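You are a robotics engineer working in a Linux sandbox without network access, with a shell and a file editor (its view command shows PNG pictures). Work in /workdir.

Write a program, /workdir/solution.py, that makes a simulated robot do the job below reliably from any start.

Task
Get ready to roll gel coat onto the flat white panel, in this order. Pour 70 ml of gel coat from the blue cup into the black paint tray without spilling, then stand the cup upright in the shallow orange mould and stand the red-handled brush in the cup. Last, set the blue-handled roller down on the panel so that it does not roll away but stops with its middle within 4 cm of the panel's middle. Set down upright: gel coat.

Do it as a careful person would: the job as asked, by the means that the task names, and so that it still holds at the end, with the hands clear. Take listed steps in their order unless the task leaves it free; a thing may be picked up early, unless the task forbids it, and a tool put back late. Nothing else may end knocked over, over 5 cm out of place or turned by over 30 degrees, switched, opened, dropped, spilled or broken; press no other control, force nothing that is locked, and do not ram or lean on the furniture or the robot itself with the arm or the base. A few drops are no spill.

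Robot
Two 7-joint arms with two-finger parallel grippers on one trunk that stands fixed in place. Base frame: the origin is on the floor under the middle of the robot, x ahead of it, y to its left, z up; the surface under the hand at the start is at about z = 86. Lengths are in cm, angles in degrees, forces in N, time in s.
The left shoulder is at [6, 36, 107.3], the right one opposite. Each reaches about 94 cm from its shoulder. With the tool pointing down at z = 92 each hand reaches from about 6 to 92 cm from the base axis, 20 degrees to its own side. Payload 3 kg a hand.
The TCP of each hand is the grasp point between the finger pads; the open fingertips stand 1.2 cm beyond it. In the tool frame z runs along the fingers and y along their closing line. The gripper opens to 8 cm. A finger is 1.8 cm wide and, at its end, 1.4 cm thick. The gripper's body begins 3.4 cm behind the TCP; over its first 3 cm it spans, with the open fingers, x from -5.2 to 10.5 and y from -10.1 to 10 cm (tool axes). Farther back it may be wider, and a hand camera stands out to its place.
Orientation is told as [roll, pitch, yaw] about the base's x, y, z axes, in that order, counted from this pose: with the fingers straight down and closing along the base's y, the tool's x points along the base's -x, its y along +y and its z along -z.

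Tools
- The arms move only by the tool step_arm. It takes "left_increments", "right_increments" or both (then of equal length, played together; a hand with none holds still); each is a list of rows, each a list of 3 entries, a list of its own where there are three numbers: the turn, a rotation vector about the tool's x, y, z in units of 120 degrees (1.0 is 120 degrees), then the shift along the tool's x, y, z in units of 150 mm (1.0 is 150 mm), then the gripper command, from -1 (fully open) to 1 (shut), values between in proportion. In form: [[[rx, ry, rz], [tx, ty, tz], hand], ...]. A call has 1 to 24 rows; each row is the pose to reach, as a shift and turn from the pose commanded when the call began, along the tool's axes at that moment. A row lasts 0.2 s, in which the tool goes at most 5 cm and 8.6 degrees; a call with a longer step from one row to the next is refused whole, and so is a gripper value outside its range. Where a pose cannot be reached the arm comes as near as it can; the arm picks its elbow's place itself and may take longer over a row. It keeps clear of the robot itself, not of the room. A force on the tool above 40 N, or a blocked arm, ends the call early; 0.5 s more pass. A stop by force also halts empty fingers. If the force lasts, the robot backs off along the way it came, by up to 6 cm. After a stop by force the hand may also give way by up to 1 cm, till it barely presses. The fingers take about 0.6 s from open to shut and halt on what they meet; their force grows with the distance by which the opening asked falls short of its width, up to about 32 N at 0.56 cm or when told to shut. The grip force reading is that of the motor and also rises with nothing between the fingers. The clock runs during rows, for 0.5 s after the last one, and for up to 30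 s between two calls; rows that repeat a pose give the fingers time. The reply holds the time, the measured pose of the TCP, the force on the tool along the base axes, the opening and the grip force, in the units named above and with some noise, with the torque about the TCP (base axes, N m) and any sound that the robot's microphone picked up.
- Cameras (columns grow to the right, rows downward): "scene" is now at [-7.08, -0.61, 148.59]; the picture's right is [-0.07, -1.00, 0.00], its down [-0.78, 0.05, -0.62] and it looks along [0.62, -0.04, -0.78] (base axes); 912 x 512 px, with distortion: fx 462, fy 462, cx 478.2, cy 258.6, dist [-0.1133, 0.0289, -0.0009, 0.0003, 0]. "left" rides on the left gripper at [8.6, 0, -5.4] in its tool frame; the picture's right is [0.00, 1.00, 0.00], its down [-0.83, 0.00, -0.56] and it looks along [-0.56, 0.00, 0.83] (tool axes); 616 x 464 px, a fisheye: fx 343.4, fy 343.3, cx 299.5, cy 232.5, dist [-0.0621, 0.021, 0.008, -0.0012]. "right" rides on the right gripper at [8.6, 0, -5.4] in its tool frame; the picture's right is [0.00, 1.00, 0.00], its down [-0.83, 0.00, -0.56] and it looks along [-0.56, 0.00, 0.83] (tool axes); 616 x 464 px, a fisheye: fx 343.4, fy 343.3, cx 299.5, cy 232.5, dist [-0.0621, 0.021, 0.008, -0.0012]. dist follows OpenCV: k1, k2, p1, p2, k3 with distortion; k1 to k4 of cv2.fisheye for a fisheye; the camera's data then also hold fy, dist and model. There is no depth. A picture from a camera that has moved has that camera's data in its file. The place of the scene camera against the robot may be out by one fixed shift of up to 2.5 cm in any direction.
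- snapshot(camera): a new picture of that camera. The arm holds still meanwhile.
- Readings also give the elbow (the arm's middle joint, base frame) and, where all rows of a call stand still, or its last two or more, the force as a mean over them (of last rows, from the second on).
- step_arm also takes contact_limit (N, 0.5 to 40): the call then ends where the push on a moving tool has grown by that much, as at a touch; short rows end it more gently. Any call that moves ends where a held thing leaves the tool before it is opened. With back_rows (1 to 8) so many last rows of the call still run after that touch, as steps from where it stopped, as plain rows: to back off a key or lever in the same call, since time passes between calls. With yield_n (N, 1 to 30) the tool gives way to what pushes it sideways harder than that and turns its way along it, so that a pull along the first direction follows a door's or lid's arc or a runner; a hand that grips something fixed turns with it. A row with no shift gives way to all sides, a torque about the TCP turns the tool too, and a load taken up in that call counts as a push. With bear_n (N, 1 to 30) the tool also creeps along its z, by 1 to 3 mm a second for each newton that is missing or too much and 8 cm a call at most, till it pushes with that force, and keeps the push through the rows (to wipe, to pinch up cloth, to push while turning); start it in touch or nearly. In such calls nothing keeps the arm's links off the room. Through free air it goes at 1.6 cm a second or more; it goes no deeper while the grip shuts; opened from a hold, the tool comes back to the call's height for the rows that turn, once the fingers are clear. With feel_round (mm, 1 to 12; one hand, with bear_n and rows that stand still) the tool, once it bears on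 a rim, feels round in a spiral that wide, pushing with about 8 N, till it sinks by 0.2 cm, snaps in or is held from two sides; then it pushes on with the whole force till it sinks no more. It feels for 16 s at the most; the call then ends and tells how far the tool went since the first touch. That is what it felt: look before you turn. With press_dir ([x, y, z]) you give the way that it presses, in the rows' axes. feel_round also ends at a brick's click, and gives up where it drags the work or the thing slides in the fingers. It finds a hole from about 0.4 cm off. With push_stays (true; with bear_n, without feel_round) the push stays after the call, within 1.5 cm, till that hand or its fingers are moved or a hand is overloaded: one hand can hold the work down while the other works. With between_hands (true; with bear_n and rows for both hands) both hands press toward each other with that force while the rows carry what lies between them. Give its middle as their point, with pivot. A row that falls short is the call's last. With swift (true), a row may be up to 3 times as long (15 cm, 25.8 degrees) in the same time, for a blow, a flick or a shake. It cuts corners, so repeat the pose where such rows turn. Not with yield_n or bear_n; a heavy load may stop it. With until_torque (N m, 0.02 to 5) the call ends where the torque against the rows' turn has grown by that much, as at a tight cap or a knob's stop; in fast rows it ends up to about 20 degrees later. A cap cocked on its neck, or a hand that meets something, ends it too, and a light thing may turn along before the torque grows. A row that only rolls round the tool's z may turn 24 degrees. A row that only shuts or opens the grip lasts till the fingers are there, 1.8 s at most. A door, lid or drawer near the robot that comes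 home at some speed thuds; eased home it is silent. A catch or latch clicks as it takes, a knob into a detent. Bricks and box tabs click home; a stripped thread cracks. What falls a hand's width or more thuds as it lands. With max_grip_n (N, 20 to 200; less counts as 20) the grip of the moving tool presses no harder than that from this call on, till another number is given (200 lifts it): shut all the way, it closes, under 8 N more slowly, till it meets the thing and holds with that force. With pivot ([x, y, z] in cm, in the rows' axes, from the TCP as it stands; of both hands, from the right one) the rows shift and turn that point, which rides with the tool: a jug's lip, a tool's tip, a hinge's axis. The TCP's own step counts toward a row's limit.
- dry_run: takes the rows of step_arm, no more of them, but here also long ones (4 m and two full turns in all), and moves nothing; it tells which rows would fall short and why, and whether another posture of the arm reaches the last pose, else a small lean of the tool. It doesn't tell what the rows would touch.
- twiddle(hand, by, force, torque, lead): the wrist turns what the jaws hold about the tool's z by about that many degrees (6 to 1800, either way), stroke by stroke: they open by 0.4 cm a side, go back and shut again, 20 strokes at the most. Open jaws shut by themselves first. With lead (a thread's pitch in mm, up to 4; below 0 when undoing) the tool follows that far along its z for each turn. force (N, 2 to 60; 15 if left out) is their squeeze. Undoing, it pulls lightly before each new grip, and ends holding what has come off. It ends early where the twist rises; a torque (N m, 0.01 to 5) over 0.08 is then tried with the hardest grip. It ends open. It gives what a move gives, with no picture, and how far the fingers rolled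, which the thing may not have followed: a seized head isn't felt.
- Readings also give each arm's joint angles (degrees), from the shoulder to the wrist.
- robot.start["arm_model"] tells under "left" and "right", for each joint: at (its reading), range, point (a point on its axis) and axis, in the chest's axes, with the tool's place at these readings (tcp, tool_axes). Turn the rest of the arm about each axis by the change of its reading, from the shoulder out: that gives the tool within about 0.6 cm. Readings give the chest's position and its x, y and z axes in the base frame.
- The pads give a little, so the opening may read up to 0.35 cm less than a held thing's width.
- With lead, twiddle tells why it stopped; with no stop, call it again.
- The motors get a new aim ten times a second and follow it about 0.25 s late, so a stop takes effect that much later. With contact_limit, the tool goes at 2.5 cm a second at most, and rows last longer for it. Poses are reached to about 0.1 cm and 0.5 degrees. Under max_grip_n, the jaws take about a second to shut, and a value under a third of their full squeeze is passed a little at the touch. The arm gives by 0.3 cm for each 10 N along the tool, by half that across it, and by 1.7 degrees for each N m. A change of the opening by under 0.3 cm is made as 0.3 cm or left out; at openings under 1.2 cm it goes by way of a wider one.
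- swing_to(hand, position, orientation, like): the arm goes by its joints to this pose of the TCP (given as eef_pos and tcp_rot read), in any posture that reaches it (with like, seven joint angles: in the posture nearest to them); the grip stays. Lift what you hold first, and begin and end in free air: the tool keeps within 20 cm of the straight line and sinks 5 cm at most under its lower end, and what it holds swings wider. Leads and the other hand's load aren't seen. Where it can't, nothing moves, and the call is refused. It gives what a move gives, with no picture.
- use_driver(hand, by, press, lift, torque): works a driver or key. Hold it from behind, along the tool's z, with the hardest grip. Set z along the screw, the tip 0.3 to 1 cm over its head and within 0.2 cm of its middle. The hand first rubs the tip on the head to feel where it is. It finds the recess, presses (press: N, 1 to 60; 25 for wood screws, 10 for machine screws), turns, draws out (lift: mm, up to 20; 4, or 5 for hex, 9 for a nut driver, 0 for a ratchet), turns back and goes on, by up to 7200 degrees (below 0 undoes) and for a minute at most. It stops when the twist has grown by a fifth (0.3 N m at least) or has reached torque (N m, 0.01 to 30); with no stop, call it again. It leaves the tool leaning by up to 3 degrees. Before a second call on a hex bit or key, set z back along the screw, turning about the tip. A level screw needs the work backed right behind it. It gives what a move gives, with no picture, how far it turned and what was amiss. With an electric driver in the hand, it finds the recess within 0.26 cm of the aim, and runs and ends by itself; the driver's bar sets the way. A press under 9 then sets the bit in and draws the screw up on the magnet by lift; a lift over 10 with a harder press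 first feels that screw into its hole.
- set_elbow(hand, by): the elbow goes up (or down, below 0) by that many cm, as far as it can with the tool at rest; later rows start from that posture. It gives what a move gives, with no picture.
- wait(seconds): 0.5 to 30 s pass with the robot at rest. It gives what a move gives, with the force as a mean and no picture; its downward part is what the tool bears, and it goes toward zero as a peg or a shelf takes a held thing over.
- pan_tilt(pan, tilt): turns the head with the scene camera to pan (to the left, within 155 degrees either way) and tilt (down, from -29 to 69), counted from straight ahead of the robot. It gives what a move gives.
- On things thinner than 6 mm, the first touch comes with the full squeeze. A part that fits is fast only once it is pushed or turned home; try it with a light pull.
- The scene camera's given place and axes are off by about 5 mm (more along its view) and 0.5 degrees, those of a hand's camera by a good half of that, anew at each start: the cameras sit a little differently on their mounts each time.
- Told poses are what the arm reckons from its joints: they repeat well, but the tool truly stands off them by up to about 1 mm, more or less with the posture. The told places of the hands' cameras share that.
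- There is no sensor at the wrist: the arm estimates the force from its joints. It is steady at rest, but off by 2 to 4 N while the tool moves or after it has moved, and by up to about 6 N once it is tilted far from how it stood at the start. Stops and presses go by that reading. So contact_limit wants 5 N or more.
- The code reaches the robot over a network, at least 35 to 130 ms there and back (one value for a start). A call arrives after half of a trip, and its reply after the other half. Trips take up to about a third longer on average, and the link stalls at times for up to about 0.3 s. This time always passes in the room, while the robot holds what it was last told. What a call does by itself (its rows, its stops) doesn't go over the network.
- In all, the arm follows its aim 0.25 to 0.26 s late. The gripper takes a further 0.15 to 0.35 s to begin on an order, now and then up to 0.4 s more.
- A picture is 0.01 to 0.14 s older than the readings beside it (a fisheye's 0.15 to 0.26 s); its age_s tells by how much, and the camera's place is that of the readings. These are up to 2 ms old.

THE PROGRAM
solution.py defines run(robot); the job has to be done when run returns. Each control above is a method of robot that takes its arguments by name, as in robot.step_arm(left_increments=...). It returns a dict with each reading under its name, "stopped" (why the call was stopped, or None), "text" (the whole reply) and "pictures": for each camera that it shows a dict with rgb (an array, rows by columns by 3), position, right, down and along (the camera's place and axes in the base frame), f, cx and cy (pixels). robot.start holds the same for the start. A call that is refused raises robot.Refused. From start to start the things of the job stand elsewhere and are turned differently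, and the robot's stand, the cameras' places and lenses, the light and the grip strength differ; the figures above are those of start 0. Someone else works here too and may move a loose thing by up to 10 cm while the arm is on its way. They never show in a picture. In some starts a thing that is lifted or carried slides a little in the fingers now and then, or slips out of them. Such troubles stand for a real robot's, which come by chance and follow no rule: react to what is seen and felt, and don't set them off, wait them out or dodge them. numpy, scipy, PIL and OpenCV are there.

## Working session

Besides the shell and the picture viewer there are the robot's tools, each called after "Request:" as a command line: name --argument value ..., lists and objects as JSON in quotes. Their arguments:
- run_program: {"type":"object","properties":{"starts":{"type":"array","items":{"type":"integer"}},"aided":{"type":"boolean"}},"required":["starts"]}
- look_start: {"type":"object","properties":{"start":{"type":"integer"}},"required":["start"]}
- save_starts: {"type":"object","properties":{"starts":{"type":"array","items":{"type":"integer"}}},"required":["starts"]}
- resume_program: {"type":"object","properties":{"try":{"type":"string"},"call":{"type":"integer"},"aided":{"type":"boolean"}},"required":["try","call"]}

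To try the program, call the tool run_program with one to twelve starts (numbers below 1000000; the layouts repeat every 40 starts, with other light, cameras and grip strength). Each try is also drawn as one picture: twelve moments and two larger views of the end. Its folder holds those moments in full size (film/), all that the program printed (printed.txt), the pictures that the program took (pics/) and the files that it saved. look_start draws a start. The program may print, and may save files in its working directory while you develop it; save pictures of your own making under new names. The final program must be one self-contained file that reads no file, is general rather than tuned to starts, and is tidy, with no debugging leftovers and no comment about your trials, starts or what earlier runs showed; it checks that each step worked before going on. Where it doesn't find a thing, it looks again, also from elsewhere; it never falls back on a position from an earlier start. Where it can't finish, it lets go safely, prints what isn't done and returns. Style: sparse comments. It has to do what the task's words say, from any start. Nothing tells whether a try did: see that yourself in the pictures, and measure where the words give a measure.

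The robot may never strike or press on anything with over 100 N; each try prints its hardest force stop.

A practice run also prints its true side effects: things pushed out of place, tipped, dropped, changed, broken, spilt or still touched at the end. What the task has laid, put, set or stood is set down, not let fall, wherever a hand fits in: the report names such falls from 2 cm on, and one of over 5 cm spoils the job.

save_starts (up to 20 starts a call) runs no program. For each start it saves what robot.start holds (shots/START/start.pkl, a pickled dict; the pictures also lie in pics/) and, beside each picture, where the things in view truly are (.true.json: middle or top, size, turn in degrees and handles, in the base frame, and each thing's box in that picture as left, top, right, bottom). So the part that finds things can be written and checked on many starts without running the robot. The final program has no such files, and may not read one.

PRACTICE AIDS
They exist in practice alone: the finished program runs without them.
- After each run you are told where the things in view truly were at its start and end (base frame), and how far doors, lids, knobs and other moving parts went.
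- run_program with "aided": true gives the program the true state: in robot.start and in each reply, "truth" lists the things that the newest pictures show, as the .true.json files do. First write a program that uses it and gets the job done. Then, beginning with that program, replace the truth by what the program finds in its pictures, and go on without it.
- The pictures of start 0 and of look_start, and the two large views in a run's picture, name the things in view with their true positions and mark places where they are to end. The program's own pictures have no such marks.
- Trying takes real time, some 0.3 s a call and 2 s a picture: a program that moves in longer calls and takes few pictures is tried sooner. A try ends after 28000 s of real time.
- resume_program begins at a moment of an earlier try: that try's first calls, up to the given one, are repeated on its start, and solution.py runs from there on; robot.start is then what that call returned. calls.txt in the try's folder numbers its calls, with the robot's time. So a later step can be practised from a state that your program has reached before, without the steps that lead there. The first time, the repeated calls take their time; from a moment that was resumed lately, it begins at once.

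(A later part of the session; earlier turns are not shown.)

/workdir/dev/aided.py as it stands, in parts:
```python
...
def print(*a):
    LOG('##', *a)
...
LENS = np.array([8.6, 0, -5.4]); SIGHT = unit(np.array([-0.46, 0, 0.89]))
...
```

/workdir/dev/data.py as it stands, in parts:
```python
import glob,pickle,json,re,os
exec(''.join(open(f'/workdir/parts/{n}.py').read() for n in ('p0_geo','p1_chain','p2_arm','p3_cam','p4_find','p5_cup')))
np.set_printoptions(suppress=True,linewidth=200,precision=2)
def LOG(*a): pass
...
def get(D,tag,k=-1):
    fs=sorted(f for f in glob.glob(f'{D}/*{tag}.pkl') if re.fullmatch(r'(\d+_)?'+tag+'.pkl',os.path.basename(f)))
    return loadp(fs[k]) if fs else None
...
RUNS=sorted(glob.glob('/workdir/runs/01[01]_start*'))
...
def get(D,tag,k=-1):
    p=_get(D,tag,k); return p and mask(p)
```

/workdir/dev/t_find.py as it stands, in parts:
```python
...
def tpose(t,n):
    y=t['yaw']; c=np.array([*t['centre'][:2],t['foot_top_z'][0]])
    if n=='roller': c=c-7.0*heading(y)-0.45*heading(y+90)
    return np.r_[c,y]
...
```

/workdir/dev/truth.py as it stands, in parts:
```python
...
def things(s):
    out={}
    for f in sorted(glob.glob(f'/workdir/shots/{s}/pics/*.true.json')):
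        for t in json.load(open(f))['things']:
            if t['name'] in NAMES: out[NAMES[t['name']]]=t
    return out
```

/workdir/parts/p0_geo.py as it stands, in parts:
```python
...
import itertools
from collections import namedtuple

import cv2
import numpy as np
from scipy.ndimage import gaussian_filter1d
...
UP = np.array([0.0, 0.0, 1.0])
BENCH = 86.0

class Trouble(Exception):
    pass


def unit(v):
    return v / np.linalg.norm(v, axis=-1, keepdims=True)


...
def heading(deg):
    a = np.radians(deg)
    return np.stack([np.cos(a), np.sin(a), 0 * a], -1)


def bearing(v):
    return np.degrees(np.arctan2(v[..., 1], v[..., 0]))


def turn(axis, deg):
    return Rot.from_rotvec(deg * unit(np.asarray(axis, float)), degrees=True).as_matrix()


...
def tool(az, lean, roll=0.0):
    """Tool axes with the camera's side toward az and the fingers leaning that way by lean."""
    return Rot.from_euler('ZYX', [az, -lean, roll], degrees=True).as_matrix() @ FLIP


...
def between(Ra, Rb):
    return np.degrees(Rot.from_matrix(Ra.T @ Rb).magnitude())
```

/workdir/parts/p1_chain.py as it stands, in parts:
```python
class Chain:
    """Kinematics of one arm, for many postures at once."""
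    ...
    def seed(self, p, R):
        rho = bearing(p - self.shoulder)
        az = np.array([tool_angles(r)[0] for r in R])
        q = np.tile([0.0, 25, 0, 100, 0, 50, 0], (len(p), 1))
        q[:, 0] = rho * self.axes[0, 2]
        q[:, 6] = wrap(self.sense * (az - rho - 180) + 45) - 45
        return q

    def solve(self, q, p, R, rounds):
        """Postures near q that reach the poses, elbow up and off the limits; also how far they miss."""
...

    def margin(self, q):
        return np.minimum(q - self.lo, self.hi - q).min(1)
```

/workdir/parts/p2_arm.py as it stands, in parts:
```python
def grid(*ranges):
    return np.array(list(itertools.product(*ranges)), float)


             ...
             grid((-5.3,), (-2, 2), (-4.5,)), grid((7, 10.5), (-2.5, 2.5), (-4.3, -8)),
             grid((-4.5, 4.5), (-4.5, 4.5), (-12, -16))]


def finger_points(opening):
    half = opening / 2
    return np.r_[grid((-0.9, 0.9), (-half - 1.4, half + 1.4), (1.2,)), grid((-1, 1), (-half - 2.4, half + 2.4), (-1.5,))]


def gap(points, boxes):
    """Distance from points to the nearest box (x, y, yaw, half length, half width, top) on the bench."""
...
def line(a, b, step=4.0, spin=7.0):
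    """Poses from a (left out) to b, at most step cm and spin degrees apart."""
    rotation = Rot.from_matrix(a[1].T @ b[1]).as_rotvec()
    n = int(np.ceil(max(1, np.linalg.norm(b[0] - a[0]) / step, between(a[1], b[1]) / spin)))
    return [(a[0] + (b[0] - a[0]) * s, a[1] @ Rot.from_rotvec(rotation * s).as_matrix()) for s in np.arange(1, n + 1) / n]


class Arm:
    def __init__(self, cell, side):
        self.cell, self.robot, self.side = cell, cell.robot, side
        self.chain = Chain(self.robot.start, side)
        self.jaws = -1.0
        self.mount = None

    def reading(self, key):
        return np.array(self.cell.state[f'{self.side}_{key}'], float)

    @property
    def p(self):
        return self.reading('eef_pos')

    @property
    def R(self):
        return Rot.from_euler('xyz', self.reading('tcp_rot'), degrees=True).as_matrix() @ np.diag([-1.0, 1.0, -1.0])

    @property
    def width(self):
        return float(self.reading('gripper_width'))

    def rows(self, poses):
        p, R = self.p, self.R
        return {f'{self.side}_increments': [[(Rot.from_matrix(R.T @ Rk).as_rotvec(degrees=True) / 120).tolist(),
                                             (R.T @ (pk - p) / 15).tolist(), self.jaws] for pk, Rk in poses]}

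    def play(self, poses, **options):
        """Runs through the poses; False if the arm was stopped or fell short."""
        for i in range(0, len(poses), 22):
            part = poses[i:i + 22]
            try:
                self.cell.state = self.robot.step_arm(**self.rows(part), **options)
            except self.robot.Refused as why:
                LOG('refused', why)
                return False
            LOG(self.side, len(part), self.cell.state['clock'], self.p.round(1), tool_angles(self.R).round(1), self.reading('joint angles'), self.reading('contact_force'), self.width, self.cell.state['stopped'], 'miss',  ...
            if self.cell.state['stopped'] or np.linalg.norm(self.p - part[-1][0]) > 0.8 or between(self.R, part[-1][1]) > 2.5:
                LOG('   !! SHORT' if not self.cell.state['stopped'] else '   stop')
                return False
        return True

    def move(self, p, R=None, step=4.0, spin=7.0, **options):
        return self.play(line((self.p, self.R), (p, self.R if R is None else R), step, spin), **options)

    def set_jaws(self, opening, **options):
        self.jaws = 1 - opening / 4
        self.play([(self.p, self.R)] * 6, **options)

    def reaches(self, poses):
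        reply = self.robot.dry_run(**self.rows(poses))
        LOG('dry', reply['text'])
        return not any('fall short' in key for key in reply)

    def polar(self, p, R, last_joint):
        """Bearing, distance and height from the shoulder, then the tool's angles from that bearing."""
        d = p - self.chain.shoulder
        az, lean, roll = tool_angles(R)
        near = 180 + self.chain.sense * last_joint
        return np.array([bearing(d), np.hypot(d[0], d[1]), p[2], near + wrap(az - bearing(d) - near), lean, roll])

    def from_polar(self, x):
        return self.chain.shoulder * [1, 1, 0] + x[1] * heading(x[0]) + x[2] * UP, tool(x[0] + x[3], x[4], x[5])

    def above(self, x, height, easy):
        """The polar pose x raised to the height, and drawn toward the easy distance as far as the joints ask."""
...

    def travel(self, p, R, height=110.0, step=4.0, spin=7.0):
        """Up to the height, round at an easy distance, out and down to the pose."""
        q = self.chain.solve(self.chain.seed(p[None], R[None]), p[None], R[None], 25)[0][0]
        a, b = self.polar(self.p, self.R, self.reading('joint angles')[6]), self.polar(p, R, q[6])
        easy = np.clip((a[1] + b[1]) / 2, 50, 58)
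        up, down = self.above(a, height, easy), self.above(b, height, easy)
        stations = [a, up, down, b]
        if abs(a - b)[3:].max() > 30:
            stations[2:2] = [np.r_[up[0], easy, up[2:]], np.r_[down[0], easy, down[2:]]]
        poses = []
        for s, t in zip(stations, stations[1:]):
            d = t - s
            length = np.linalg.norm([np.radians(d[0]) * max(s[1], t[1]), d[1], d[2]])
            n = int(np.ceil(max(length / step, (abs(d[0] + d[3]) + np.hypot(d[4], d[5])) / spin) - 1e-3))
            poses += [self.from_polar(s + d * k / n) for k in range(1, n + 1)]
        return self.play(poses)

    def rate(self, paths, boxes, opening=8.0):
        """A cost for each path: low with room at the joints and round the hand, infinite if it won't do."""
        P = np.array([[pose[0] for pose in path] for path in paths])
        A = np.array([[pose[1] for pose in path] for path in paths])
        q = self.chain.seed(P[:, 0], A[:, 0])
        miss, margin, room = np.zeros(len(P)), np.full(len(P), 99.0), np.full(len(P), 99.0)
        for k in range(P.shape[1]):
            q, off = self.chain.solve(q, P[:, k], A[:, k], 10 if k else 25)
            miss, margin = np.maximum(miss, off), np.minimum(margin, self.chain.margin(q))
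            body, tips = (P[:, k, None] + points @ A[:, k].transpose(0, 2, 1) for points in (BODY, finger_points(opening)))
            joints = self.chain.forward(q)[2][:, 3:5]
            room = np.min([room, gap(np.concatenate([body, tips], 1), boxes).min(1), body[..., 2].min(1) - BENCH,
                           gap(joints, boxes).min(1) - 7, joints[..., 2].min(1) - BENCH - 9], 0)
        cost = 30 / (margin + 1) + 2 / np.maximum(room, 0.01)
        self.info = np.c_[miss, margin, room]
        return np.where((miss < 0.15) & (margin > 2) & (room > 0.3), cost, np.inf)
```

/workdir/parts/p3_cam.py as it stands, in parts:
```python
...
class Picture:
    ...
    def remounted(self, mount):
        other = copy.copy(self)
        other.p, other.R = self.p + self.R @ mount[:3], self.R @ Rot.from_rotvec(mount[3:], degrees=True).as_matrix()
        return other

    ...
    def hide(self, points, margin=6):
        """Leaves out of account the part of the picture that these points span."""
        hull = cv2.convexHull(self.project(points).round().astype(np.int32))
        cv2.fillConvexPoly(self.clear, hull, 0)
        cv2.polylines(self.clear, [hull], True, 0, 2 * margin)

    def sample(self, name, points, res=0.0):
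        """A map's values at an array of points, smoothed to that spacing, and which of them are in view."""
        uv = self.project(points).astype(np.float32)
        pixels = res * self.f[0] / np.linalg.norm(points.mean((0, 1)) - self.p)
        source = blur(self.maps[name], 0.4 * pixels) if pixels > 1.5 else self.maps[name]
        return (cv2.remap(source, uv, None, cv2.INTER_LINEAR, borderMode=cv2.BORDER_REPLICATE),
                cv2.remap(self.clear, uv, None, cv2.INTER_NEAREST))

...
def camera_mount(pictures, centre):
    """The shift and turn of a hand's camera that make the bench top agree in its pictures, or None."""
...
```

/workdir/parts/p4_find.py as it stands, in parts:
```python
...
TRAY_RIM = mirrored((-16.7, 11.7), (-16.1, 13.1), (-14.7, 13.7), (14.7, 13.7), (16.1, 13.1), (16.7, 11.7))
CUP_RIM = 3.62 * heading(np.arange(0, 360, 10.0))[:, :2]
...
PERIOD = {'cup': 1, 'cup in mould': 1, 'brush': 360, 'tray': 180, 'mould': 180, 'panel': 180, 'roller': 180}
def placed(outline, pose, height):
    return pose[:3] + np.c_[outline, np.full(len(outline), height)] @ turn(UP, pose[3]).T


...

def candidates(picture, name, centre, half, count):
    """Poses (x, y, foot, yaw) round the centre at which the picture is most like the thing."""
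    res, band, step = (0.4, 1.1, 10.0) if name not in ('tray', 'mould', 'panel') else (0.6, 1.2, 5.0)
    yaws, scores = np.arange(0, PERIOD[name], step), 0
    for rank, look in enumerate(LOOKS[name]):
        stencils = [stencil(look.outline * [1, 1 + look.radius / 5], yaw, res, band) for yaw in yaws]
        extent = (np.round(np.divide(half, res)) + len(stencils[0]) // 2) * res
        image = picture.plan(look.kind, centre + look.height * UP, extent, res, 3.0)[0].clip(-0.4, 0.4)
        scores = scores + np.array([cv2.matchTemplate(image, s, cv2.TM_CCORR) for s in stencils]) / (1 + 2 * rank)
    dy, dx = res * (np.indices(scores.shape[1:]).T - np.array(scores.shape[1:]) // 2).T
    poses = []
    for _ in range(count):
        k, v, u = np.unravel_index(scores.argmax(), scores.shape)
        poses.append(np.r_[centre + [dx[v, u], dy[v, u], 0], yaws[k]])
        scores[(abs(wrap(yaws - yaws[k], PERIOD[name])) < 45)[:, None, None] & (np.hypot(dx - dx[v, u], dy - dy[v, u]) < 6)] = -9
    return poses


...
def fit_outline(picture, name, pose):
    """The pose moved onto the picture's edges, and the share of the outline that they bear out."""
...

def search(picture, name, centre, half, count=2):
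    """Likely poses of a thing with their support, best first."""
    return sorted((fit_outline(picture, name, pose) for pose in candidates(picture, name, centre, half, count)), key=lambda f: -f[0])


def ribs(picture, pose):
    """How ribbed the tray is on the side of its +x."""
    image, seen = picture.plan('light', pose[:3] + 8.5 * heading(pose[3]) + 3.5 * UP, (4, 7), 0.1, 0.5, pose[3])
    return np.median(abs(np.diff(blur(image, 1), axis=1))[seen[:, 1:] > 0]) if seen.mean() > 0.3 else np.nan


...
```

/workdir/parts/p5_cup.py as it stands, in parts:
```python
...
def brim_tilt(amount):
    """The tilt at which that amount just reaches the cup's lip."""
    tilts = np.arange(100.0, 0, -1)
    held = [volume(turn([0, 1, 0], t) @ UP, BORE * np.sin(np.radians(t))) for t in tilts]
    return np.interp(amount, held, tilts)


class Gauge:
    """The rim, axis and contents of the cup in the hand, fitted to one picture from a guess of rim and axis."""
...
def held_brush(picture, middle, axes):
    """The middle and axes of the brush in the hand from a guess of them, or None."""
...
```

```bash
cd /workdir; cp -r parts parts_old; python - <<'E'
s=open('/workdir/parts/p2_arm.py').read()
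head=s[:s.index("class Arm:")]
rate=s[s.index("    def rate("):].replace("        self.info = np.c_[miss, margin, room]\n","")
polar=s[s.index("    def polar("):s.index("    def travel(")]
new=head+'''class Arm:
    def __init__(self, cell, side):
        self.cell, self.robot, self.side = cell, cell.robot, side
        self.chain = Chain(self.robot.start, side)
        self.opening = 8.0
        self.mount = None
        self.load = None

    def reading(self, key):
        return np.array(self.cell.state[f'{self.side}_{key}'], float)

    @property
    def p(self):
        return self.reading('eef_pos')

    @property
    def R(self):
        return Rot.from_euler('xyz', self.reading('tcp_rot'), degrees=True).as_matrix() @ np.diag([-1.0, 1.0, -1.0])

    @property
    def width(self):
        return float(self.reading('gripper_width'))

    def rows(self, poses):
        p, R = self.p, self.R
        return {f'{self.side}_increments': [[(Rot.from_matrix(R.T @ Rk).as_rotvec(degrees=True) / 120).tolist(),
                                             (R.T @ (pk - p) / 15).tolist(), 1 - self.opening / 4] for pk, Rk in poses]}

    def play(self, poses, **options):
        """Runs through the poses; True if a touch that was asked for ended it early."""
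        for i in range(0, len(poses), 22):
            part = poses[i:i + 22]
            self.cell.state = self.robot.step_arm(**self.rows(part), **options)
            stopped = self.cell.state['stopped']
            if stopped and 'contact_limit' in options and 'left the tool' not in stopped:
                return True
            if stopped or np.linalg.norm(self.p - part[-1][0]) > 1 or between(self.R, part[-1][1]) > 3:
                raise Trouble(stopped or f'the {self.side} arm fell short')
        return False

    def move(self, p, R=None, step=4.0, spin=7.0, **options):
        return self.play(line((self.p, self.R), (p, self.R if R is None else R), step, spin), **options)

    def set_jaws(self, opening, **options):
        self.opening = opening
        self.play([(self.p, self.R)] * 6, **options)

    def lower(self, p, R, slack=1.0):
        """Brings the load down onto what is under it, which it should meet at this pose."""
        for height, step in ((1.5, 0.5), (-slack, 0.12)):
            while self.p[2] > p[2] + height + 0.2:
                before = self.p[2]
                if not self.move(p + height * UP, R, step, contact_limit=6):
                    break
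                if self.p[2] < p[2] + 0.4 or self.p[2] > before - 0.3:
                    return

'''+polar+'''    def route(self, p, R, height, step, spin):
        """Up to the height, round at an easy distance, out and down to the pose."""
        q = self.chain.posture(p, R)
        a, b = self.polar(self.p, self.R, self.reading('joint angles')[6]), self.polar(p, R, q[6])
        easy = np.clip((a[1] + b[1]) / 2, 50, 58)
        up, down = self.above(a, height, easy), self.above(b, height, easy)
        stations = [a, up, down, b]
        if abs(a - b)[3:].max() > 30:
            stations[2:2] = [np.r_[up[0], easy, up[2:]], np.r_[down[0], easy, down[2:]]]
        poses = []
        for s, t in zip(stations, stations[1:]):
            d = t - s
            length = np.linalg.norm([np.radians(d[0]) * max(s[1], t[1]), d[1], d[2]])
            n = int(np.ceil(max(length / step, (abs(d[0] + d[3]) + np.hypot(d[4], d[5])) / spin) - 1e-3))
            poses += [self.from_polar(s + d * k / n) for k in range(1, n + 1)]
        return poses or [(p, R)]

    def reaches(self, poses):
        try:
            return not any('fall short' in key for key in self.robot.dry_run(**self.rows(poses)))
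        except self.robot.Refused:
            return False

    def go(self, paths, costs, height=108.0, step=4.0, spin=7.0):
        """Travels to the start of the cheapest path that a dry run passes, and tells which that is."""
        order = [k for k in np.argsort(costs) if costs[k] < np.inf]
        for k in order[:4] + order[4::1 + len(order) // 8]:
            route = self.route(*paths[k][0], height, step, spin)
            if self.reaches(route[::-(1 + len(route) // 18)][::-1] + list(paths[k][1:])):
                self.play(route)
                return k
        raise Trouble(f'the {self.side} arm has no way there')

'''+rate+'''
    def around(self, place, step):
        """Bearings for the hand's camera side at a place that the last joint allows, and their turn from the shoulder's."""
        turns = 180 + self.chain.sense * np.arange(-180.0, 95, step)
        return bearing(place - self.chain.shoulder) + turns, turns

    def park(self):
        """Out to the side and clear of the head's view, in a plain posture."""
        outward = np.sign(self.chain.shoulder[1])
        p, R = np.array([32, 68 * outward, 126]), tool(180 + 30 * outward, 0)
        if np.linalg.norm(self.p - p) > 2:
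            self.go([[(p, R)]], [0], height=114)
        plain = self.chain.posture(p, R)
        if abs(self.reading('joint angles') - plain).max() > 15:
            self.cell.state = self.robot.swing_to(hand=self.side, position=p.tolist(), orientation=self.reading('tcp_rot').tolist(),
                                                  like=plain.tolist())

    def look(self):
        """A picture from the hand at rest, with the fingers and a held cup left out."""
        self.cell.state = self.robot.wait(seconds=0.5)
        picture = Picture(self.robot.snapshot(camera=self.side)['pictures'][self.side])
        if self.mount is not None:
            picture = picture.remounted(self.mount)
        half = self.width / 2
        finger = np.r_[grid((-1, 1), (half, half + 1.5), (1.2, -0.8)), grid((-1.3, 1.3), (half + 0.5, half + 3.6), (-3.4,))]
        for sign in (-1, 1):
            picture.hide(self.p + finger * [1, sign, 1] @ self.R.T, 10)
        return picture

    def view(self, target, distance, slant=27.0, turn_by=180.0):
        """A picture of the target, as nearly from above and turned as wished as reach and room allow."""
        azs, turns = self.around(target, 15)
        options = grid(range(len(azs)), (-20, -5, 10, 20, 27, 35, 45))
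        index, leans = options[:, 0].astype(int), options[:, 1]
        paths = [[(target - R @ (distance * SIGHT + LENS), R)] for R in map(tool, azs[index], leans)]
        self.go(paths, self.rate(paths, self.cell.boxes()) + 0.012 * abs(turns[index] - turn_by) + 0.08 * abs(leans - slant))
        return self.look()

    def calibrate(self, place):
        """Finds how the camera sits on the hand from three views of the bench there; gives these views."""
        place, sense = np.r_[place[:2], BENCH], self.chain.sense
        aside = np.cross(UP, unit((place - self.chain.shoulder) * [1, 1, 0])) * sense
        pictures = [self.view(place + shift * aside, distance, slant, 180 + sense * j7)
                    for shift, distance, slant, j7 in ((7, 40, 10, 40), (-6, 38, 0, -30), (3, 31, 30, -110))]
        self.mount = camera_mount(pictures, place)
        return pictures if self.mount is None else [picture.remounted(self.mount) for picture in pictures]
'''
new=new.replace("def finger_points","LENS, SIGHT = np.array([8.6, 0, -5.4]), unit(np.array([-0.46, 0, 0.89]))\n\n\ndef finger_points").replace("(-12, -16))]\n\n\nLENS","(-12, -16))]\nLENS")
open('/workdir/parts/p6_arm.py','w').write(new)
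import os; os.remove('/workdir/parts/p2_arm.py')
s=open('/workdir/parts/p1_chain.py').read()
s=s.replace("    def margin(","    def posture(self, p, R):\n        return self.solve(self.seed(p[None], R[None]), p[None], R[None], 25)[0][0]\n\n    def margin(")
open('/workdir/parts/p1_chain.py','w').write(s)
import re
for f in ('p3_cam','p5_cup'):
    s=open(f'/workdir/parts/{f}.py').read(); s=re.sub(r'\n +LOG\(.*','',s); open(f'/workdir/parts/{f}.py','w').write(s)
s=open('/workdir/parts/p4_find.py').read()
s=s.replace("def candidates(picture, name, centre, half, count):","def candidates(picture, name, centre, half, count, yaw):")
s=s.replace("    yaws, scores = np.arange(0, PERIOD[name], step), 0\n","    yaws, scores = np.arange(0, PERIOD[name], step), 0\n    if yaw is not None and PERIOD[name] > 1:\n        yaws = yaw + np.arange(-40, 41, step)\n")
old=s[s.index("def search("):s.index("def ribs")]
s=s.replace(old,'''def search(picture, name, centre, half, count, yaw=None):
    """Likely poses of a thing, turned about as yaw says if that is given, with their support and best first."""
    fits = [fit_outline(picture, name, pose) for pose in candidates(picture, name, centre, half, count, yaw)]
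    return sorted(fits, key=lambda fit: -fit[0])


''')
open('/workdir/parts/p4_find.py','w').write(s)
s=open('/workdir/dev/data.py').read()
s=s.replace("('p0_geo','p1_chain','p2_arm','p3_cam','p4_find','p5_cup')","('p0_geo','p1_chain','p3_cam','p4_find','p5_cup','p6_arm','p7_cell','p8_job')")
open('/workdir/dev/data.py','w').write(s)
E
cat > parts/p7_cell.py <<'E'


# Half length, half width and height of the room that a thing takes, and how far that lies ahead of its pose.
BULK = {'cup': (3.7, 3.7, 10, 0), 'cup in mould': (3.7, 3.7, 10, 0), 'tray': (17, 14, 6.5, 0), 'mould': (13.8, 10.8, 2.6, 0),
        'panel': (7.5, 10, 1.2, 0), 'brush': (11, 2.6, 1.7, 0), 'roller': (13, 5.8, 2.5, 7)}
ENOUGH = {'cup': 0.65, 'cup in mould': 0.65, 'tray': 0.55, 'mould': 0.5, 'panel': 0.68, 'brush': 0.72, 'roller': 0.72}
BENCH_MIDDLE, BENCH_HALF = np.array([58, -5, BENCH]), (42, 72)


def within(place, pose, length, width):
    return (abs((place[:3] - pose[:3]) @ turn(UP, pose[3]))[:2] <= (length, width)).all()


class Cell:
    """The two arms and what is known of the things on the bench."""

    def __init__(self, robot):
        self.robot, self.state = robot, robot.start
        self.arms = Arm(self, 'left'), Arm(self, 'right')
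        self.things = {}
        self.clutter = []
        self.head_error = np.zeros(3)

    def nearest_arm(self, *names):
        place = np.mean([self.things[name][:3] for name in names if name in self.things] or [BENCH_MIDDLE], axis=0)
        return min(self.arms, key=lambda arm: np.linalg.norm(place - arm.chain.shoulder))

    def use(self, arm):
        for other in self.arms:
            if other is not arm:
                other.park()
        return arm

    def boxes(self, *skip):
        boxes = list(self.clutter)
        for name, pose in self.things.items():
            length, width, height, ahead = BULK[name]
            if name not in skip:
                boxes.append((*(pose[:2] + ahead * heading(pose[3])[:2]), pose[3], length, width, pose[2] + height))
        # Tall things stand along the back of the bench.
        for name, behind, top in (('panel', 12, 126), ('mould', 15, 101)):
            if name in self.things:
                boxes.append((self.things[name][0] + behind + 20, self.things[name][1], 0, 20, 32, top))
        return boxes

    def note_cartons(self, pictures, place):
        """Whatever near a place is brown at the height of a carton's flap in every picture that shows it is an obstacle."""
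        spots = np.pad(grid(*[np.arange(-24, 25, 2)] * 2), ((0, 0), (0, 1))) + [*place[:2], BENCH + 11]
        brown, seen = np.moveaxis([picture.sample('brown', spots[None]) for picture in pictures], 1, 0)[:, :, 0] > 0.5
        spots = spots[(brown & seen).any(0) & ~(seen & ~brown).any(0)]
        spots = spots[np.argsort(np.linalg.norm(spots - place[:3], axis=1))[:50]]
        self.clutter = [(x, y, 0, 1.2, 1.2, BENCH + 16) for x, y, _ in spots]

    def head_picture(self):
        return Picture(self.robot.snapshot(camera='scene')['pictures']['scene'])

    def survey(self, pictures):
        """Rough places of the things, from the head."""
        for name in ('cup', 'tray', 'mould', 'panel', 'brush', 'roller'):
            fits = [search(picture, name, BENCH_MIDDLE, BENCH_HALF, 6)[0] for picture in pictures]
            support, pose = max(fits, key=lambda fit: fit[0])
            if support > 0.8 * ENOUGH[name]:
                self.things[name] = pose
                if name == 'tray':
                    for picture in pictures:
                        picture.hide(np.r_[placed(TRAY_RIM, pose, 6.5), placed(0.9 * TRAY_RIM, pose, 0)], 2)

    def guesses(self, name):
        """Where a thing was last seen, then where the head sees its like, then all along the bench."""
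        if name in self.things:
            yield from [self.things.pop(name)[:3]] * 2
        for pan, tilt in ((0, 48), (30, 55), (-35, 55)):
            self.use(None)
            self.state = self.robot.pan_tilt(pan=pan, tilt=tilt)
            picture = self.head_picture()
            self.state = self.robot.pan_tilt(pan=self.robot.start['head pan, tilt'][0], tilt=self.robot.start['head pan, tilt'][1])
            for support, pose in search(picture, name, BENCH_MIDDLE, BENCH_HALF, 6)[:2]:
                if support > 0.8 * ENOUGH[name]:
                    yield pose[:3]
        yield from grid((42, 65), (35, 5, -25, -50), (BENCH,))

    def foot(self, name, place):
        """The height of what a thing at that place rests on."""
        if name == 'roller' and 'panel' in self.things and within(place, self.things['panel'], 10, 12.5):
            return BENCH + 1.2
        return BENCH + 0.6 * (name == 'cup in mould')

    def spot(self, picture, name, place):
        """The thing's pose in a hand's picture, or None."""
        for support, pose in search(picture, name, np.r_[place[:2], self.foot(name, place)], 18, 5):
            if support < ENOUGH[name]:
                break
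            if name in ('tray', 'roller'):
                mark, contrast = (ribs, 1.5) if name == 'tray' else (wire, 4)
                ahead, behind = mark(picture, pose), mark(picture, pose + [0, 0, 0, 180])
                if not (ahead > contrast * behind or behind > contrast * ahead):
                    continue
                pose[3] += 180 * (behind > ahead)
            pose[2] = self.foot(name, pose)
            return fit_outline(picture, name, pose)[1]
        return None

    def locate(self, name, arm):
        """Measures a thing with the hand's camera, and looks elsewhere if it isn't there."""
        for count, place in enumerate(self.guesses(name)):
            self.use(arm)
            try:
                pictures = arm.calibrate(place) if arm.mount is None else []
                distance = (38 if name in ('tray', 'mould') else 31) + 7 * (count > 0)
                pictures.append(arm.view(np.r_[place[:2], BENCH + BULK[name][2]], distance, 27, 180 - 70 * arm.chain.sense * (1 - count % 2)))
            except Trouble:
                continue
            pose = self.spot(pictures[-1], name, place)
            if pose is not None:
                self.things[name] = pose
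                return pictures
        raise Lost(f'the {name} was not found')

    def follow(self, name, picture, least=0.5):
        """Finds a known thing again in a closer picture; True if it is about where it was."""
        old = self.things[name]
        support, pose = fit_outline(picture, name, old)
        other = search(picture, name, old[:3], 12, 3, old[3])[0]
        if other[0] > support + 0.08:
            support, pose = other
        if support < least:
            raise Trouble(f'the {name} is no longer where it was')
        self.things[name] = pose
        return np.linalg.norm(pose[:2] - old[:2]) < 1.6 and abs(pose[3] - old[3]) < 6
E
cat > parts/p8_job.py <<'E'


AMOUNT = 70.0


class Load:
    """A thing in a hand: a point and the axes of it in the tool frame, and the way back to where it was taken."""

    def __init__(self, arm, name, point, axes, back):
        self.arm, self.name, self.back = arm, name, back
        self.set(point, axes)

    def set(self, point, axes):
        self.point, self.axes = (point - self.arm.p) @ self.arm.R, self.arm.R.T @ axes

    def now(self):
        return self.arm.p + self.arm.R @ self.point, self.arm.R @ self.axes

    def at(self, point, axes):
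        """The hand's pose that puts the thing so."""
        R = axes @ self.axes.T
        return point - R @ self.point, R


def tipped(az, tilt):
    return Rot.from_euler('ZY', [az, tilt], degrees=True).as_matrix()


def cup_path(cup, az):
    """From behind the cup to a grip just under its rim, and up."""
    p, R = cup[:3] + 8.6 * UP - 0.17 * heading(az), tool(az, 35)
    return [(p + shift, R) for shift in (4 * UP - 5 * heading(az), -5 * heading(az), 0 * UP, 10 * UP)]


def handle_path(thing, along, side, lean, roll):
    """From above a lying handle to a grip on it, and up."""
    R = tool(thing[3] + side, lean, roll)
    p = thing[:3] + along * heading(thing[3]) + (0.15 - (finger_points(4.8) @ R.T)[:, 2].min()) * UP
    return [(p + height * UP, R) for height in (14, 3, 0, 7)]


def standing_brush(tip, az):
    return tip + 11.1 * UP, tipped(az, 90)


class Job(Cell):
    def __init__(self, robot):
        super().__init__(robot)
        self.filled = None
        self.done = set()

    def pick(self, name, arm, make_path, options, costs):
        """Takes a thing by the best option, looking again on the way in; False if the thing had been moved meanwhile."""
        cup = name == 'cup'
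        arm.set_jaws(8 if cup else 4.8)
        option = options[arm.go([make_path(self.things[name], *option) for option in options], costs)]
        for stage in (1, 2):
            if not self.follow(name, arm.look()):
                self.back_off(arm)
                return False
            path = make_path(self.things[name], *option)
            if stage == 1:
                arm.move(*path[1], step=2)
        arm.move(path[2][0] + (path[1][0] - path[2][0]) * 0.9, path[2][1], step=1)
        if arm.move(*path[2], step=0.5, contact_limit=8) and np.linalg.norm(arm.p - path[2][0]) > 0.5:
            raise Trouble(f'the fingers met something at the {name}')
        if cup and not self.follow(name, arm.look(), 0.3):
            raise Trouble('the cup is not between the fingers')
        arm.set_jaws(0, max_grip_n=30 if cup else 200)
        if not (6.3 < arm.width < 7.7 if cup else 1.7 < arm.width < 3.2):
            raise Trouble(f'the grip on the {name} is wrong')
        pose = self.things[name]
        point, axes = (pose[:3] + 10 * UP, tipped(option[0], 0)) if cup else (pose[:3] + UP, tipped(pose[3], 0))
        arm.load = Load(arm, name, point, axes, [path[3], (arm.p, arm.R), path[1]])
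        arm.move(*path[3], step=1)
        if arm.width < 1.5:
            raise Trouble(f'the {name} slipped out')
        return True

    def back_off(self, arm):
        arm.move(arm.p + max(0.0, BENCH + 20 - arm.p[2]) * UP, step=1.5)

    def release(self, arm, away):
        name, arm.load = arm.load.name, None
        arm.set_jaws(4.8 if name == 'roller' else 8)
        arm.move(away, step=1)

    def take_cup(self, arm):
        for _ in range(4):
            cup = self.things['cup']
            azs, turns = arm.around(cup[:3], 10)
            costs = arm.rate([cup_path(cup, az) for az in azs], self.boxes('cup')) + 0.01 * abs(turns - 180 + 90 * arm.chain.sense)
            if self.pick('cup', arm, cup_path, azs[:, None], costs):
                return self.gauge(arm, arm.look(), 0)
        raise Trouble('the cup keeps moving')

    def gauge(self, arm, picture, play=3.0):
        """Measures the cup in the hand; its axis is taken over only if it is off by more than the play."""
        rim, axes = arm.load.now()
        gauge = Gauge(picture, rim, axes[:, 2])
        gauge.slid = False
        if gauge.sure:
            swing = Rot.align_vectors([gauge.axis], [axes[:, 2]])[0]
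            gauge.slid = np.degrees(swing.magnitude()) > play
            arm.load.set(gauge.rim, swing.as_matrix() @ axes if gauge.slid else axes)
        return gauge

    def past_cup(self, arm, picture):
        """The picture without the cup in the hand."""
        rim, axes = arm.load.now()
        picture.clear = picture.clear.copy()
        picture.hide(rim + np.r_[placed(CUP_RIM, np.zeros(4), 0), placed(0.8 * CUP_RIM, np.zeros(4), -10)] @ axes.T, 8)
        return picture

    def pouring(self, arm, spot, az, tilt):
        """The hand's pose that has the cup's lip over the spot, as low as the tray allows."""
        lip = np.r_[spot[:2], BENCH + max(8.3 + 10 * np.cos(np.radians(tilt)), 11.5)]
        return arm.load.at(lip - RIM * tipped(az, tilt)[:, 0], tipped(az, tilt))

    def over_tray(self, arm):
        """Brings the cup over the tray's well; gives the spot to pour on and the bearing to pour in."""
        for _ in range(4):
            tray = self.things['tray']
            well = tray[:3] - 9.7 * heading(tray[3])
            azs, turns = arm.around(well, 15)
            options = grid((-6, -3, 0, 3, 6), range(len(azs)))
            index = options[:, 1].astype(int)
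            spots = well + options[:, :1] * heading(tray[3] + 90)
            paths = [[self.pouring(arm, spot, az, tilt) for tilt in (0, 30, 60, 86)] for spot, az in zip(spots, azs[index])]
            overhang = gap((spots - 9 * heading(azs[index])) * [1, 1, 0], [(*tray[[0, 1, 3]], 14, 11, 99)]).clip(0)
            costs = (arm.rate(paths, self.boxes('cup')) + 0.005 * abs(turns[index] - 180 + 90 * arm.chain.sense)
                     + 0.15 * abs(options[:, 0]) + 0.3 * overhang)
            k = arm.go(paths, costs, BENCH + 18.8, 2.0, 5.0)
            if self.follow('tray', self.past_cup(arm, arm.look()), 0.45):
                return spots[k], azs[index[k]]
        raise Trouble('the tray keeps moving')

    def read_level(self, arm, spot, az):
        """What is in the cup, from two pictures that agree, and whether the cup has slid."""
        amounts, slid = [], False
        for shift, tilt in ((0, 0), (-1.5, 0), (-3, 8), (-5, 0), (0, 15), (-7, 10)):
            arm.move(*self.pouring(arm, spot + shift * heading(az), az, tilt), step=1, spin=3)
            self.state = self.robot.wait(seconds=1.5)
            gauge = self.gauge(arm, arm.look())
            slid |= gauge.slid
            if gauge.sure:
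                if any(abs(gauge.amount - amount) < 1.5 for amount in amounts):
                    return np.median(amounts + [gauge.amount]), slid
                amounts.append(gauge.amount)
        if not amounts:
            raise Trouble('the level in the cup cannot be read')
        return np.median(amounts), slid

    def pour(self):
        arm = self.nearest_arm('cup', 'mould')
        for name in ('mould', 'tray', 'cup'):
            self.locate(name, arm)
        self.take_cup(arm)
        spot, az = self.over_tray(arm)
        amount, _ = self.read_level(arm, spot, az)
        self.filled = self.filled or amount
        keep, drain, short = self.filled - AMOUNT, 0.06, 10.0
        for _ in range(7):
            if amount < keep + 1.5:
                self.done.add(self.pour)
                return
            # The tilt past the brim, h, falls as 1 / h^2 grows by drain in each hold; each pour tells the drain anew.
            brim, aim = brim_tilt(amount), brim_tilt(keep + short)
            tilts = aim + np.arange(0.05, 12, 0.05)
            top = tilts[abs((tilts - aim) ** -2.0 - (tilts - brim) ** -2.0 - drain).argmin()]
            arm.play([self.pouring(arm, spot, az, tilt) for tilt in np.linspace(0, min(45, brim - 9), 13)[1:]])
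            self.state = self.robot.wait(seconds=1.5)
            if self.gauge(arm, arm.look(), 3.5).slid:
                top -= 1.5
            rise = np.r_[np.linspace(min(45, brim - 9), brim - 2, 7), np.linspace(brim - 2, top, 11)[1:]]
            arm.play([self.pouring(arm, spot, az, tilt) for tilt in rise])
            self.state = self.robot.wait(seconds=8)
            arm.play([self.pouring(arm, spot, az, tilt) for tilt in np.linspace(top, 0, 20)[1:]])
            before, (amount, slid) = amount, self.read_level(arm, spot, az)
            if amount > before - 1:
                drain *= 0.6
            elif not slid:
                drain = np.clip(max(top - brim_tilt(amount), 1) ** -2.0 - (top - brim) ** -2.0, 0.012, 0.3)
            short = (amount - keep) * (0.4 if slid else 0.2) if amount - keep > 15 or slid else 0.0
        raise Trouble(f'only {self.filled - amount:.0f} ml came out')

    def stand_cup(self):
        arm = self.nearest_arm('cup', 'mould')
        if arm.load is None:
            if 'cup in mould' in self.things:
                self.things['cup'] = self.things.pop('cup in mould')
            for name in ('mould', 'cup'):
                self.locate(name, arm)
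            self.take_cup(arm)

        def path_in(az):
            p, R = arm.load.at(self.things['mould'][:3] + 10.6 * UP, tipped(az, 0))
            back = -heading(az)
            return [(p + shift, R) for shift in (14 * UP + 9 * back, 4 * UP, 0 * UP, 5 * back, 5 * back + 7 * UP)]

        for _ in range(4):
            azs, turns = arm.around(self.things['mould'][:3], 10)
            paths = [path_in(az) for az in azs]
            costs = arm.rate(paths, self.boxes('cup')) + 0.01 * abs(turns - 180 + 90 * arm.chain.sense)
            az = azs[arm.go(paths, costs, BENCH + 18.8, 2.0, 5.0)]
            picture = arm.look()
            self.gauge(arm, picture)
            if self.follow('mould', self.past_cup(arm, picture), 0.4):
                arm.move(*path_in(az)[1], step=1.5)
                if self.follow('mould', self.past_cup(arm, arm.look()), 0.3):
                    break
        else:
            raise Trouble('the mould keeps moving')
        path = path_in(az)
        arm.lower(*path[2])
        if arm.p[2] > path[2][0][2] + 1.5:
            raise Trouble('the cup met something over the mould')
        self.things['cup'] = np.r_[arm.load.now()[0][:2], BENCH, 0]
        self.release(arm, arm.p - 5 * heading(az))
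        arm.move(*path[4], step=2)
        self.things['cup in mould'] = self.things.pop('cup') + [0, 0, 0.6, 0]
        self.follow('cup in mould', arm.look(), 0.65)
        self.check_cup()
        self.done.add(self.stand_cup)

    def check_cup(self):
        if not within(self.things['cup in mould'], self.things['mould'], 7.4, 4.4):
            self.done.discard(self.stand_cup)
            raise Trouble('the cup is not on the floor of the mould')

    def brush_plans(self, arm):
        """Grips on the brush as it lies, each with the cost of taking it and of standing it in the cup."""
        brush, cup = self.things['brush'], self.things['cup in mould']
        options = grid((-3.8,), (0,), (12, 20, 25, 30, 38), (0,))
        costs = arm.rate([handle_path(brush, *option) for option in options], self.boxes('brush'), 4.8) + 0.1 * abs(options[:, 2] - 25)
        for k in np.flatnonzero(costs < np.inf):
            p, R = handle_path(brush, *options[k])[2]
            grip = Load(SimpleNamespace(p=p, R=R), 'brush', brush[:3] + UP, tipped(brush[3], 0), None)
            costs[k] += self.insertions(arm, grip, cup)[2].min()
        return options, costs

    def insertions(self, arm, grip, cup):
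        azs, turns = arm.around(cup[:3], 15)
        paths = [[grip.at(*standing_brush(cup[:3] + height * UP, az)) for height in (13, 0.3)] for az in azs]
        for path, az in zip(paths, azs):
            path.append((path[1][0] + 7 * heading(az) + 2 * UP, path[1][1]))
        return azs, paths, arm.rate(paths, self.boxes('brush', 'cup in mould'), 8) + 0.008 * abs(turns - 180)

    def cup_from_head(self):
        """Where the head sees the cup in the mould, or None."""
        support, pose = search(self.head_picture(), 'cup in mould', self.things['cup in mould'][:3], 16, 3)[0]
        return pose if support > 0.6 else None

    def stand_brush(self):
        arm = self.nearest_arm('cup in mould')
        self.locate('cup in mould', arm)
        self.check_cup()
        self.locate('brush', self.nearest_arm('brush', 'cup in mould'))
        self.use(None)
        seen = self.cup_from_head()
        for _ in range(5):
            plans = {other: self.brush_plans(other) for other in self.arms}
            arm = self.use(min(self.arms, key=lambda other: plans[other][1].min() + 2 * (other is not arm)))
            if arm.mount is None:
                arm.calibrate(self.things['brush'])
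            if self.pick('brush', arm, handle_path, *plans[arm]):
                break
        else:
            raise Trouble('the brush keeps moving')
        cup = self.things['cup in mould']
        azs, paths, costs = self.insertions(arm, arm.load, cup)
        arm.move(arm.p + 7 * UP, step=2)
        az = azs[arm.go(paths, costs, paths[0][0][0][2], 3.0, 6.0)]
        for height in (13, 10.8):
            arm.load.set(*(held_brush(arm.look(), *arm.load.now()) or arm.load.now()))
            now = self.cup_from_head()
            if seen is not None and now is not None and np.linalg.norm((now - seen)[:2]) > 2.5:
                raise Trouble('the cup has been moved')
            arm.move(*arm.load.at(*standing_brush(cup[:3] + (height - 2.2) * UP, az)), step=0.5, spin=2, contact_limit=6)
        p, R = arm.load.at(*standing_brush(cup[:3] + 0.25 * UP, az))
        arm.lower(p, R, 1.2)
        if arm.p[2] > p[2] + 2.5:
            raise Trouble('the brush does not go into the cup')
        self.release(arm, arm.p + 7 * heading(az) + 2 * UP)
        del self.things['brush']
        picture = arm.look()
        arm.move(arm.p + 16 * UP)
        arm.park()
        if not any(brush_in_cup(view, cup) for view in (picture, self.head_picture())):
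            raise Trouble('the brush does not stand in the cup')
        self.clutter_high = (*cup[:2], 0, 6, 6, BENCH + 23)
        self.done.add(self.stand_brush)

    def layings(self, arm, grips):
        """For each grip the ways to lay the roller slantwise on the panel with its drum well on it, and their costs."""
        panel = self.things['panel']
        lays = [np.r_[panel[:3] - 9 * heading(yaw) + 1.2 * UP, yaw] for yaw in panel[3] + 90 + np.array([35, -35, 145, -145])]
        paths = [[(p + 11 * UP, R), (p, R)] for grip in grips for p, R in (handle_path(lay, *grip)[2] for lay in lays)]
        return paths, arm.rate(paths, self.boxes('roller', 'panel'), 4.8)

    def lay_roller(self):
        arm = self.nearest_arm('roller', 'panel')
        pictures = self.locate('roller', arm)
        if len(pictures) > 1:
            self.note_cartons(pictures, self.things['roller'])
        self.locate('panel', arm)
        grips = grid((3.6, 1), (0, 180), (-15, 0, 15, 30), (0, -10, 10))
        for _ in range(4):
            costs = arm.rate([handle_path(self.things['roller'], *grip) for grip in grips], self.boxes('roller', 'panel'), 4.8)
            costs += abs(grips - [3.6, 0, 15, 0]) @ [0.5, 0.003, 0.03, 0.15] + self.layings(arm, grips)[1].reshape(len(grips), -1).min(1)
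            if self.pick('roller', arm, handle_path, grips, costs):
                break
        else:
            raise Trouble('the roller keeps moving')
        point, axes = arm.load.point, arm.load.axes
        arm.move(arm.p + 9 * UP, step=1.5)
        for _ in range(4):
            panel = self.things['panel']
            yaws = panel[3] + 90 + np.array([35, -35, 145, -145])
            rests = [arm.load.at(panel[:3] - 9 * heading(yaw) + 2.2 * UP, tipped(yaw, 0)) for yaw in yaws]
            paths = [[(p + 11 * UP, R), (p, R)] for p, R in rests]
            k = arm.go(paths, arm.rate(paths, self.boxes('roller', 'panel'), 4.8), BENCH + 21, 3.0, 5.0)
            if self.follow('panel', arm.look(), 0):
                break
        arm.lower(*rests[k], 0.5)
        self.things['roller'] = np.r_[arm.load.now()[0][:2], BENCH + 1.2, yaws[k]]
        self.release(arm, arm.p + 9 * UP)
        self.state = self.robot.wait(seconds=3)
        picture = self.locate('roller', arm)[-1]
        self.follow('panel', picture, 0)
        roller, panel = self.things['roller'], self.things['panel']
        if np.linalg.norm((roller[:3] + 7 * heading(roller[3]) - panel[:3])[:2]) > 3.2:
            raise Trouble('the roller lies too far from the middle of the panel')
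        self.done.add(self.lay_roller)

    def put_back(self, arm):
        """Sets down what a hand still holds where it was taken, or else where it is, and takes the hand away."""
        load = arm.load
        if load and arm.width > 1.5:
            above, rest, away = load.back
            try:
                if load.name == 'cup':
                    rim, axes = load.now()
                    arm.move(*load.at(np.r_[rim[:2], max(rim[2], BENCH + 20)], tipped(bearing(np.cross(axes[:, 1], UP)), 0)), 1.5, 4)
                else:
                    arm.move(arm.p + max(0.0, BENCH + 29 - arm.p[2]) * UP, step=2)
                arm.go([[above]], [0], BENCH + 20, 2.0, 5.0)
            except Trouble:
                rest, away = (np.r_[arm.p[:2], rest[0][2]], arm.R), (arm.p, arm.R)
            arm.lower(*rest)
            self.release(arm, away[0])
        arm.load = None
        if arm.p[2] < BENCH + 19 or arm.opening == 0:
            arm.set_jaws(8 if arm.width > 4 or arm.opening == 8 else 4.8)
            self.back_off(arm)

    def work(self):
        steps = {self.pour: 'pour the gel coat', self.stand_cup: 'stand the cup in the mould',
                 self.stand_brush: 'stand the brush in the cup', self.lay_roller: 'lay the roller on the panel'}
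        troubles = (Trouble, self.robot.Refused)
        failures, reason = 0, None
        while len(self.done) < len(steps) and failures < 8:
            try:
                if not self.things:
                    self.use(None)
                    self.survey([Picture(self.robot.start['pictures']['scene']), self.head_picture()])
                next(step for step in steps if step not in self.done)()
            except troubles as why:
                failures, reason = failures + (4 if isinstance(why, Lost) else 1), why
                for arm in self.arms:
                    with suppress(*troubles):
                        self.put_back(arm)
                    with suppress(*troubles):
                        arm.park()
        for arm in self.arms:
            with suppress(*troubles):
                arm.park()
        left = [words for step, words in steps.items() if step not in self.done]
        print(f'Not done: {"; ".join(left)} ({reason}).' if left else 'All done.')


def run(robot):
    Job(robot).work()
E
python - <<'E'
s=open('/workdir/parts/p0_geo.py').read()
s=s.replace("from collections import namedtuple\n","from collections import namedtuple\nfrom contextlib import suppress\nfrom types import SimpleNamespace\n").replace("class Trouble(Exception):\n    pass\n","class Trouble(Exception):\n    pass\n\n\nclass Lost(Trouble):\n    pass\n")
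open('/workdir/parts/p0_geo.py','w').write(s)
s=open('/workdir/parts/p4_find.py').read()
s+='''

def brush_in_cup(picture, cup):
    """Whether red rises out of the cup while the cup itself still stands."""
    across = unit(np.cross(UP, cup[:3] - picture.p))
    spots = cup[:3] + np.arange(-7, 7, 0.2)[:, None] * across + np.arange(3, 19, 0.2)[:, None, None] * UP
    red, seen = picture.sample('red', spots[45:])
    blue, _ = picture.sample('blue', spots[:30, 20:-20])
    return (red * seen).mean() > 0.07 and blue.mean() > 0.15
'''
open('/workdir/parts/p4_find.py','w').write(s)
E
cat > dev/t_bic.py <<'E'
exec(open('dev/t_find.py').read().split("if __name__")[0])
for D in RUNS:
    o=[]
    for tag in ('brush_left','s_brush','s_cup','s_end'):
        p=get(D,tag); cup=tpose(get(D,'cup_in_mould').truth['cup'],'cup'); picture=p
        across = unit(np.cross(UP, cup[:3] - picture.p))
        spots = cup[:3] + np.arange(-7, 7, 0.2)[:, None] * across + np.arange(3, 19, 0.2)[:, None, None] * UP
        red, seen = picture.sample('red', spots[45:]); blue, _ = picture.sample('blue', spots[:30, 20:-20])
        o.append('%.2f %.2f'%((red*seen).mean(),blue.mean()))
    print(D[-7:],' | '.join(o))
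E
python dev/t_bic.py
```

```text
_start2 0.18 0.49 | 0.17 0.72 | 0.01 0.73 | 0.17 0.71
_start0 0.19 0.26 | 0.19 0.60 | 0.00 0.84 | 0.19 0.61
_start1 0.02 0.94 | 0.00 0.68 | 0.00 0.68 | 0.00 0.68
start14 0.20 0.57 | 0.11 0.58 | 0.00 0.60 | 0.11 0.54
start18 0.00 0.77 | 0.00 0.76 | 0.00 0.75 | 0.00 0.74
_start4 0.21 0.88 | 0.12 0.48 | 0.00 0.58 | 0.11 0.48
_start6 0.21 0.95 | 0.14 0.72 | 0.00 0.72 | 0.13 0.71
```

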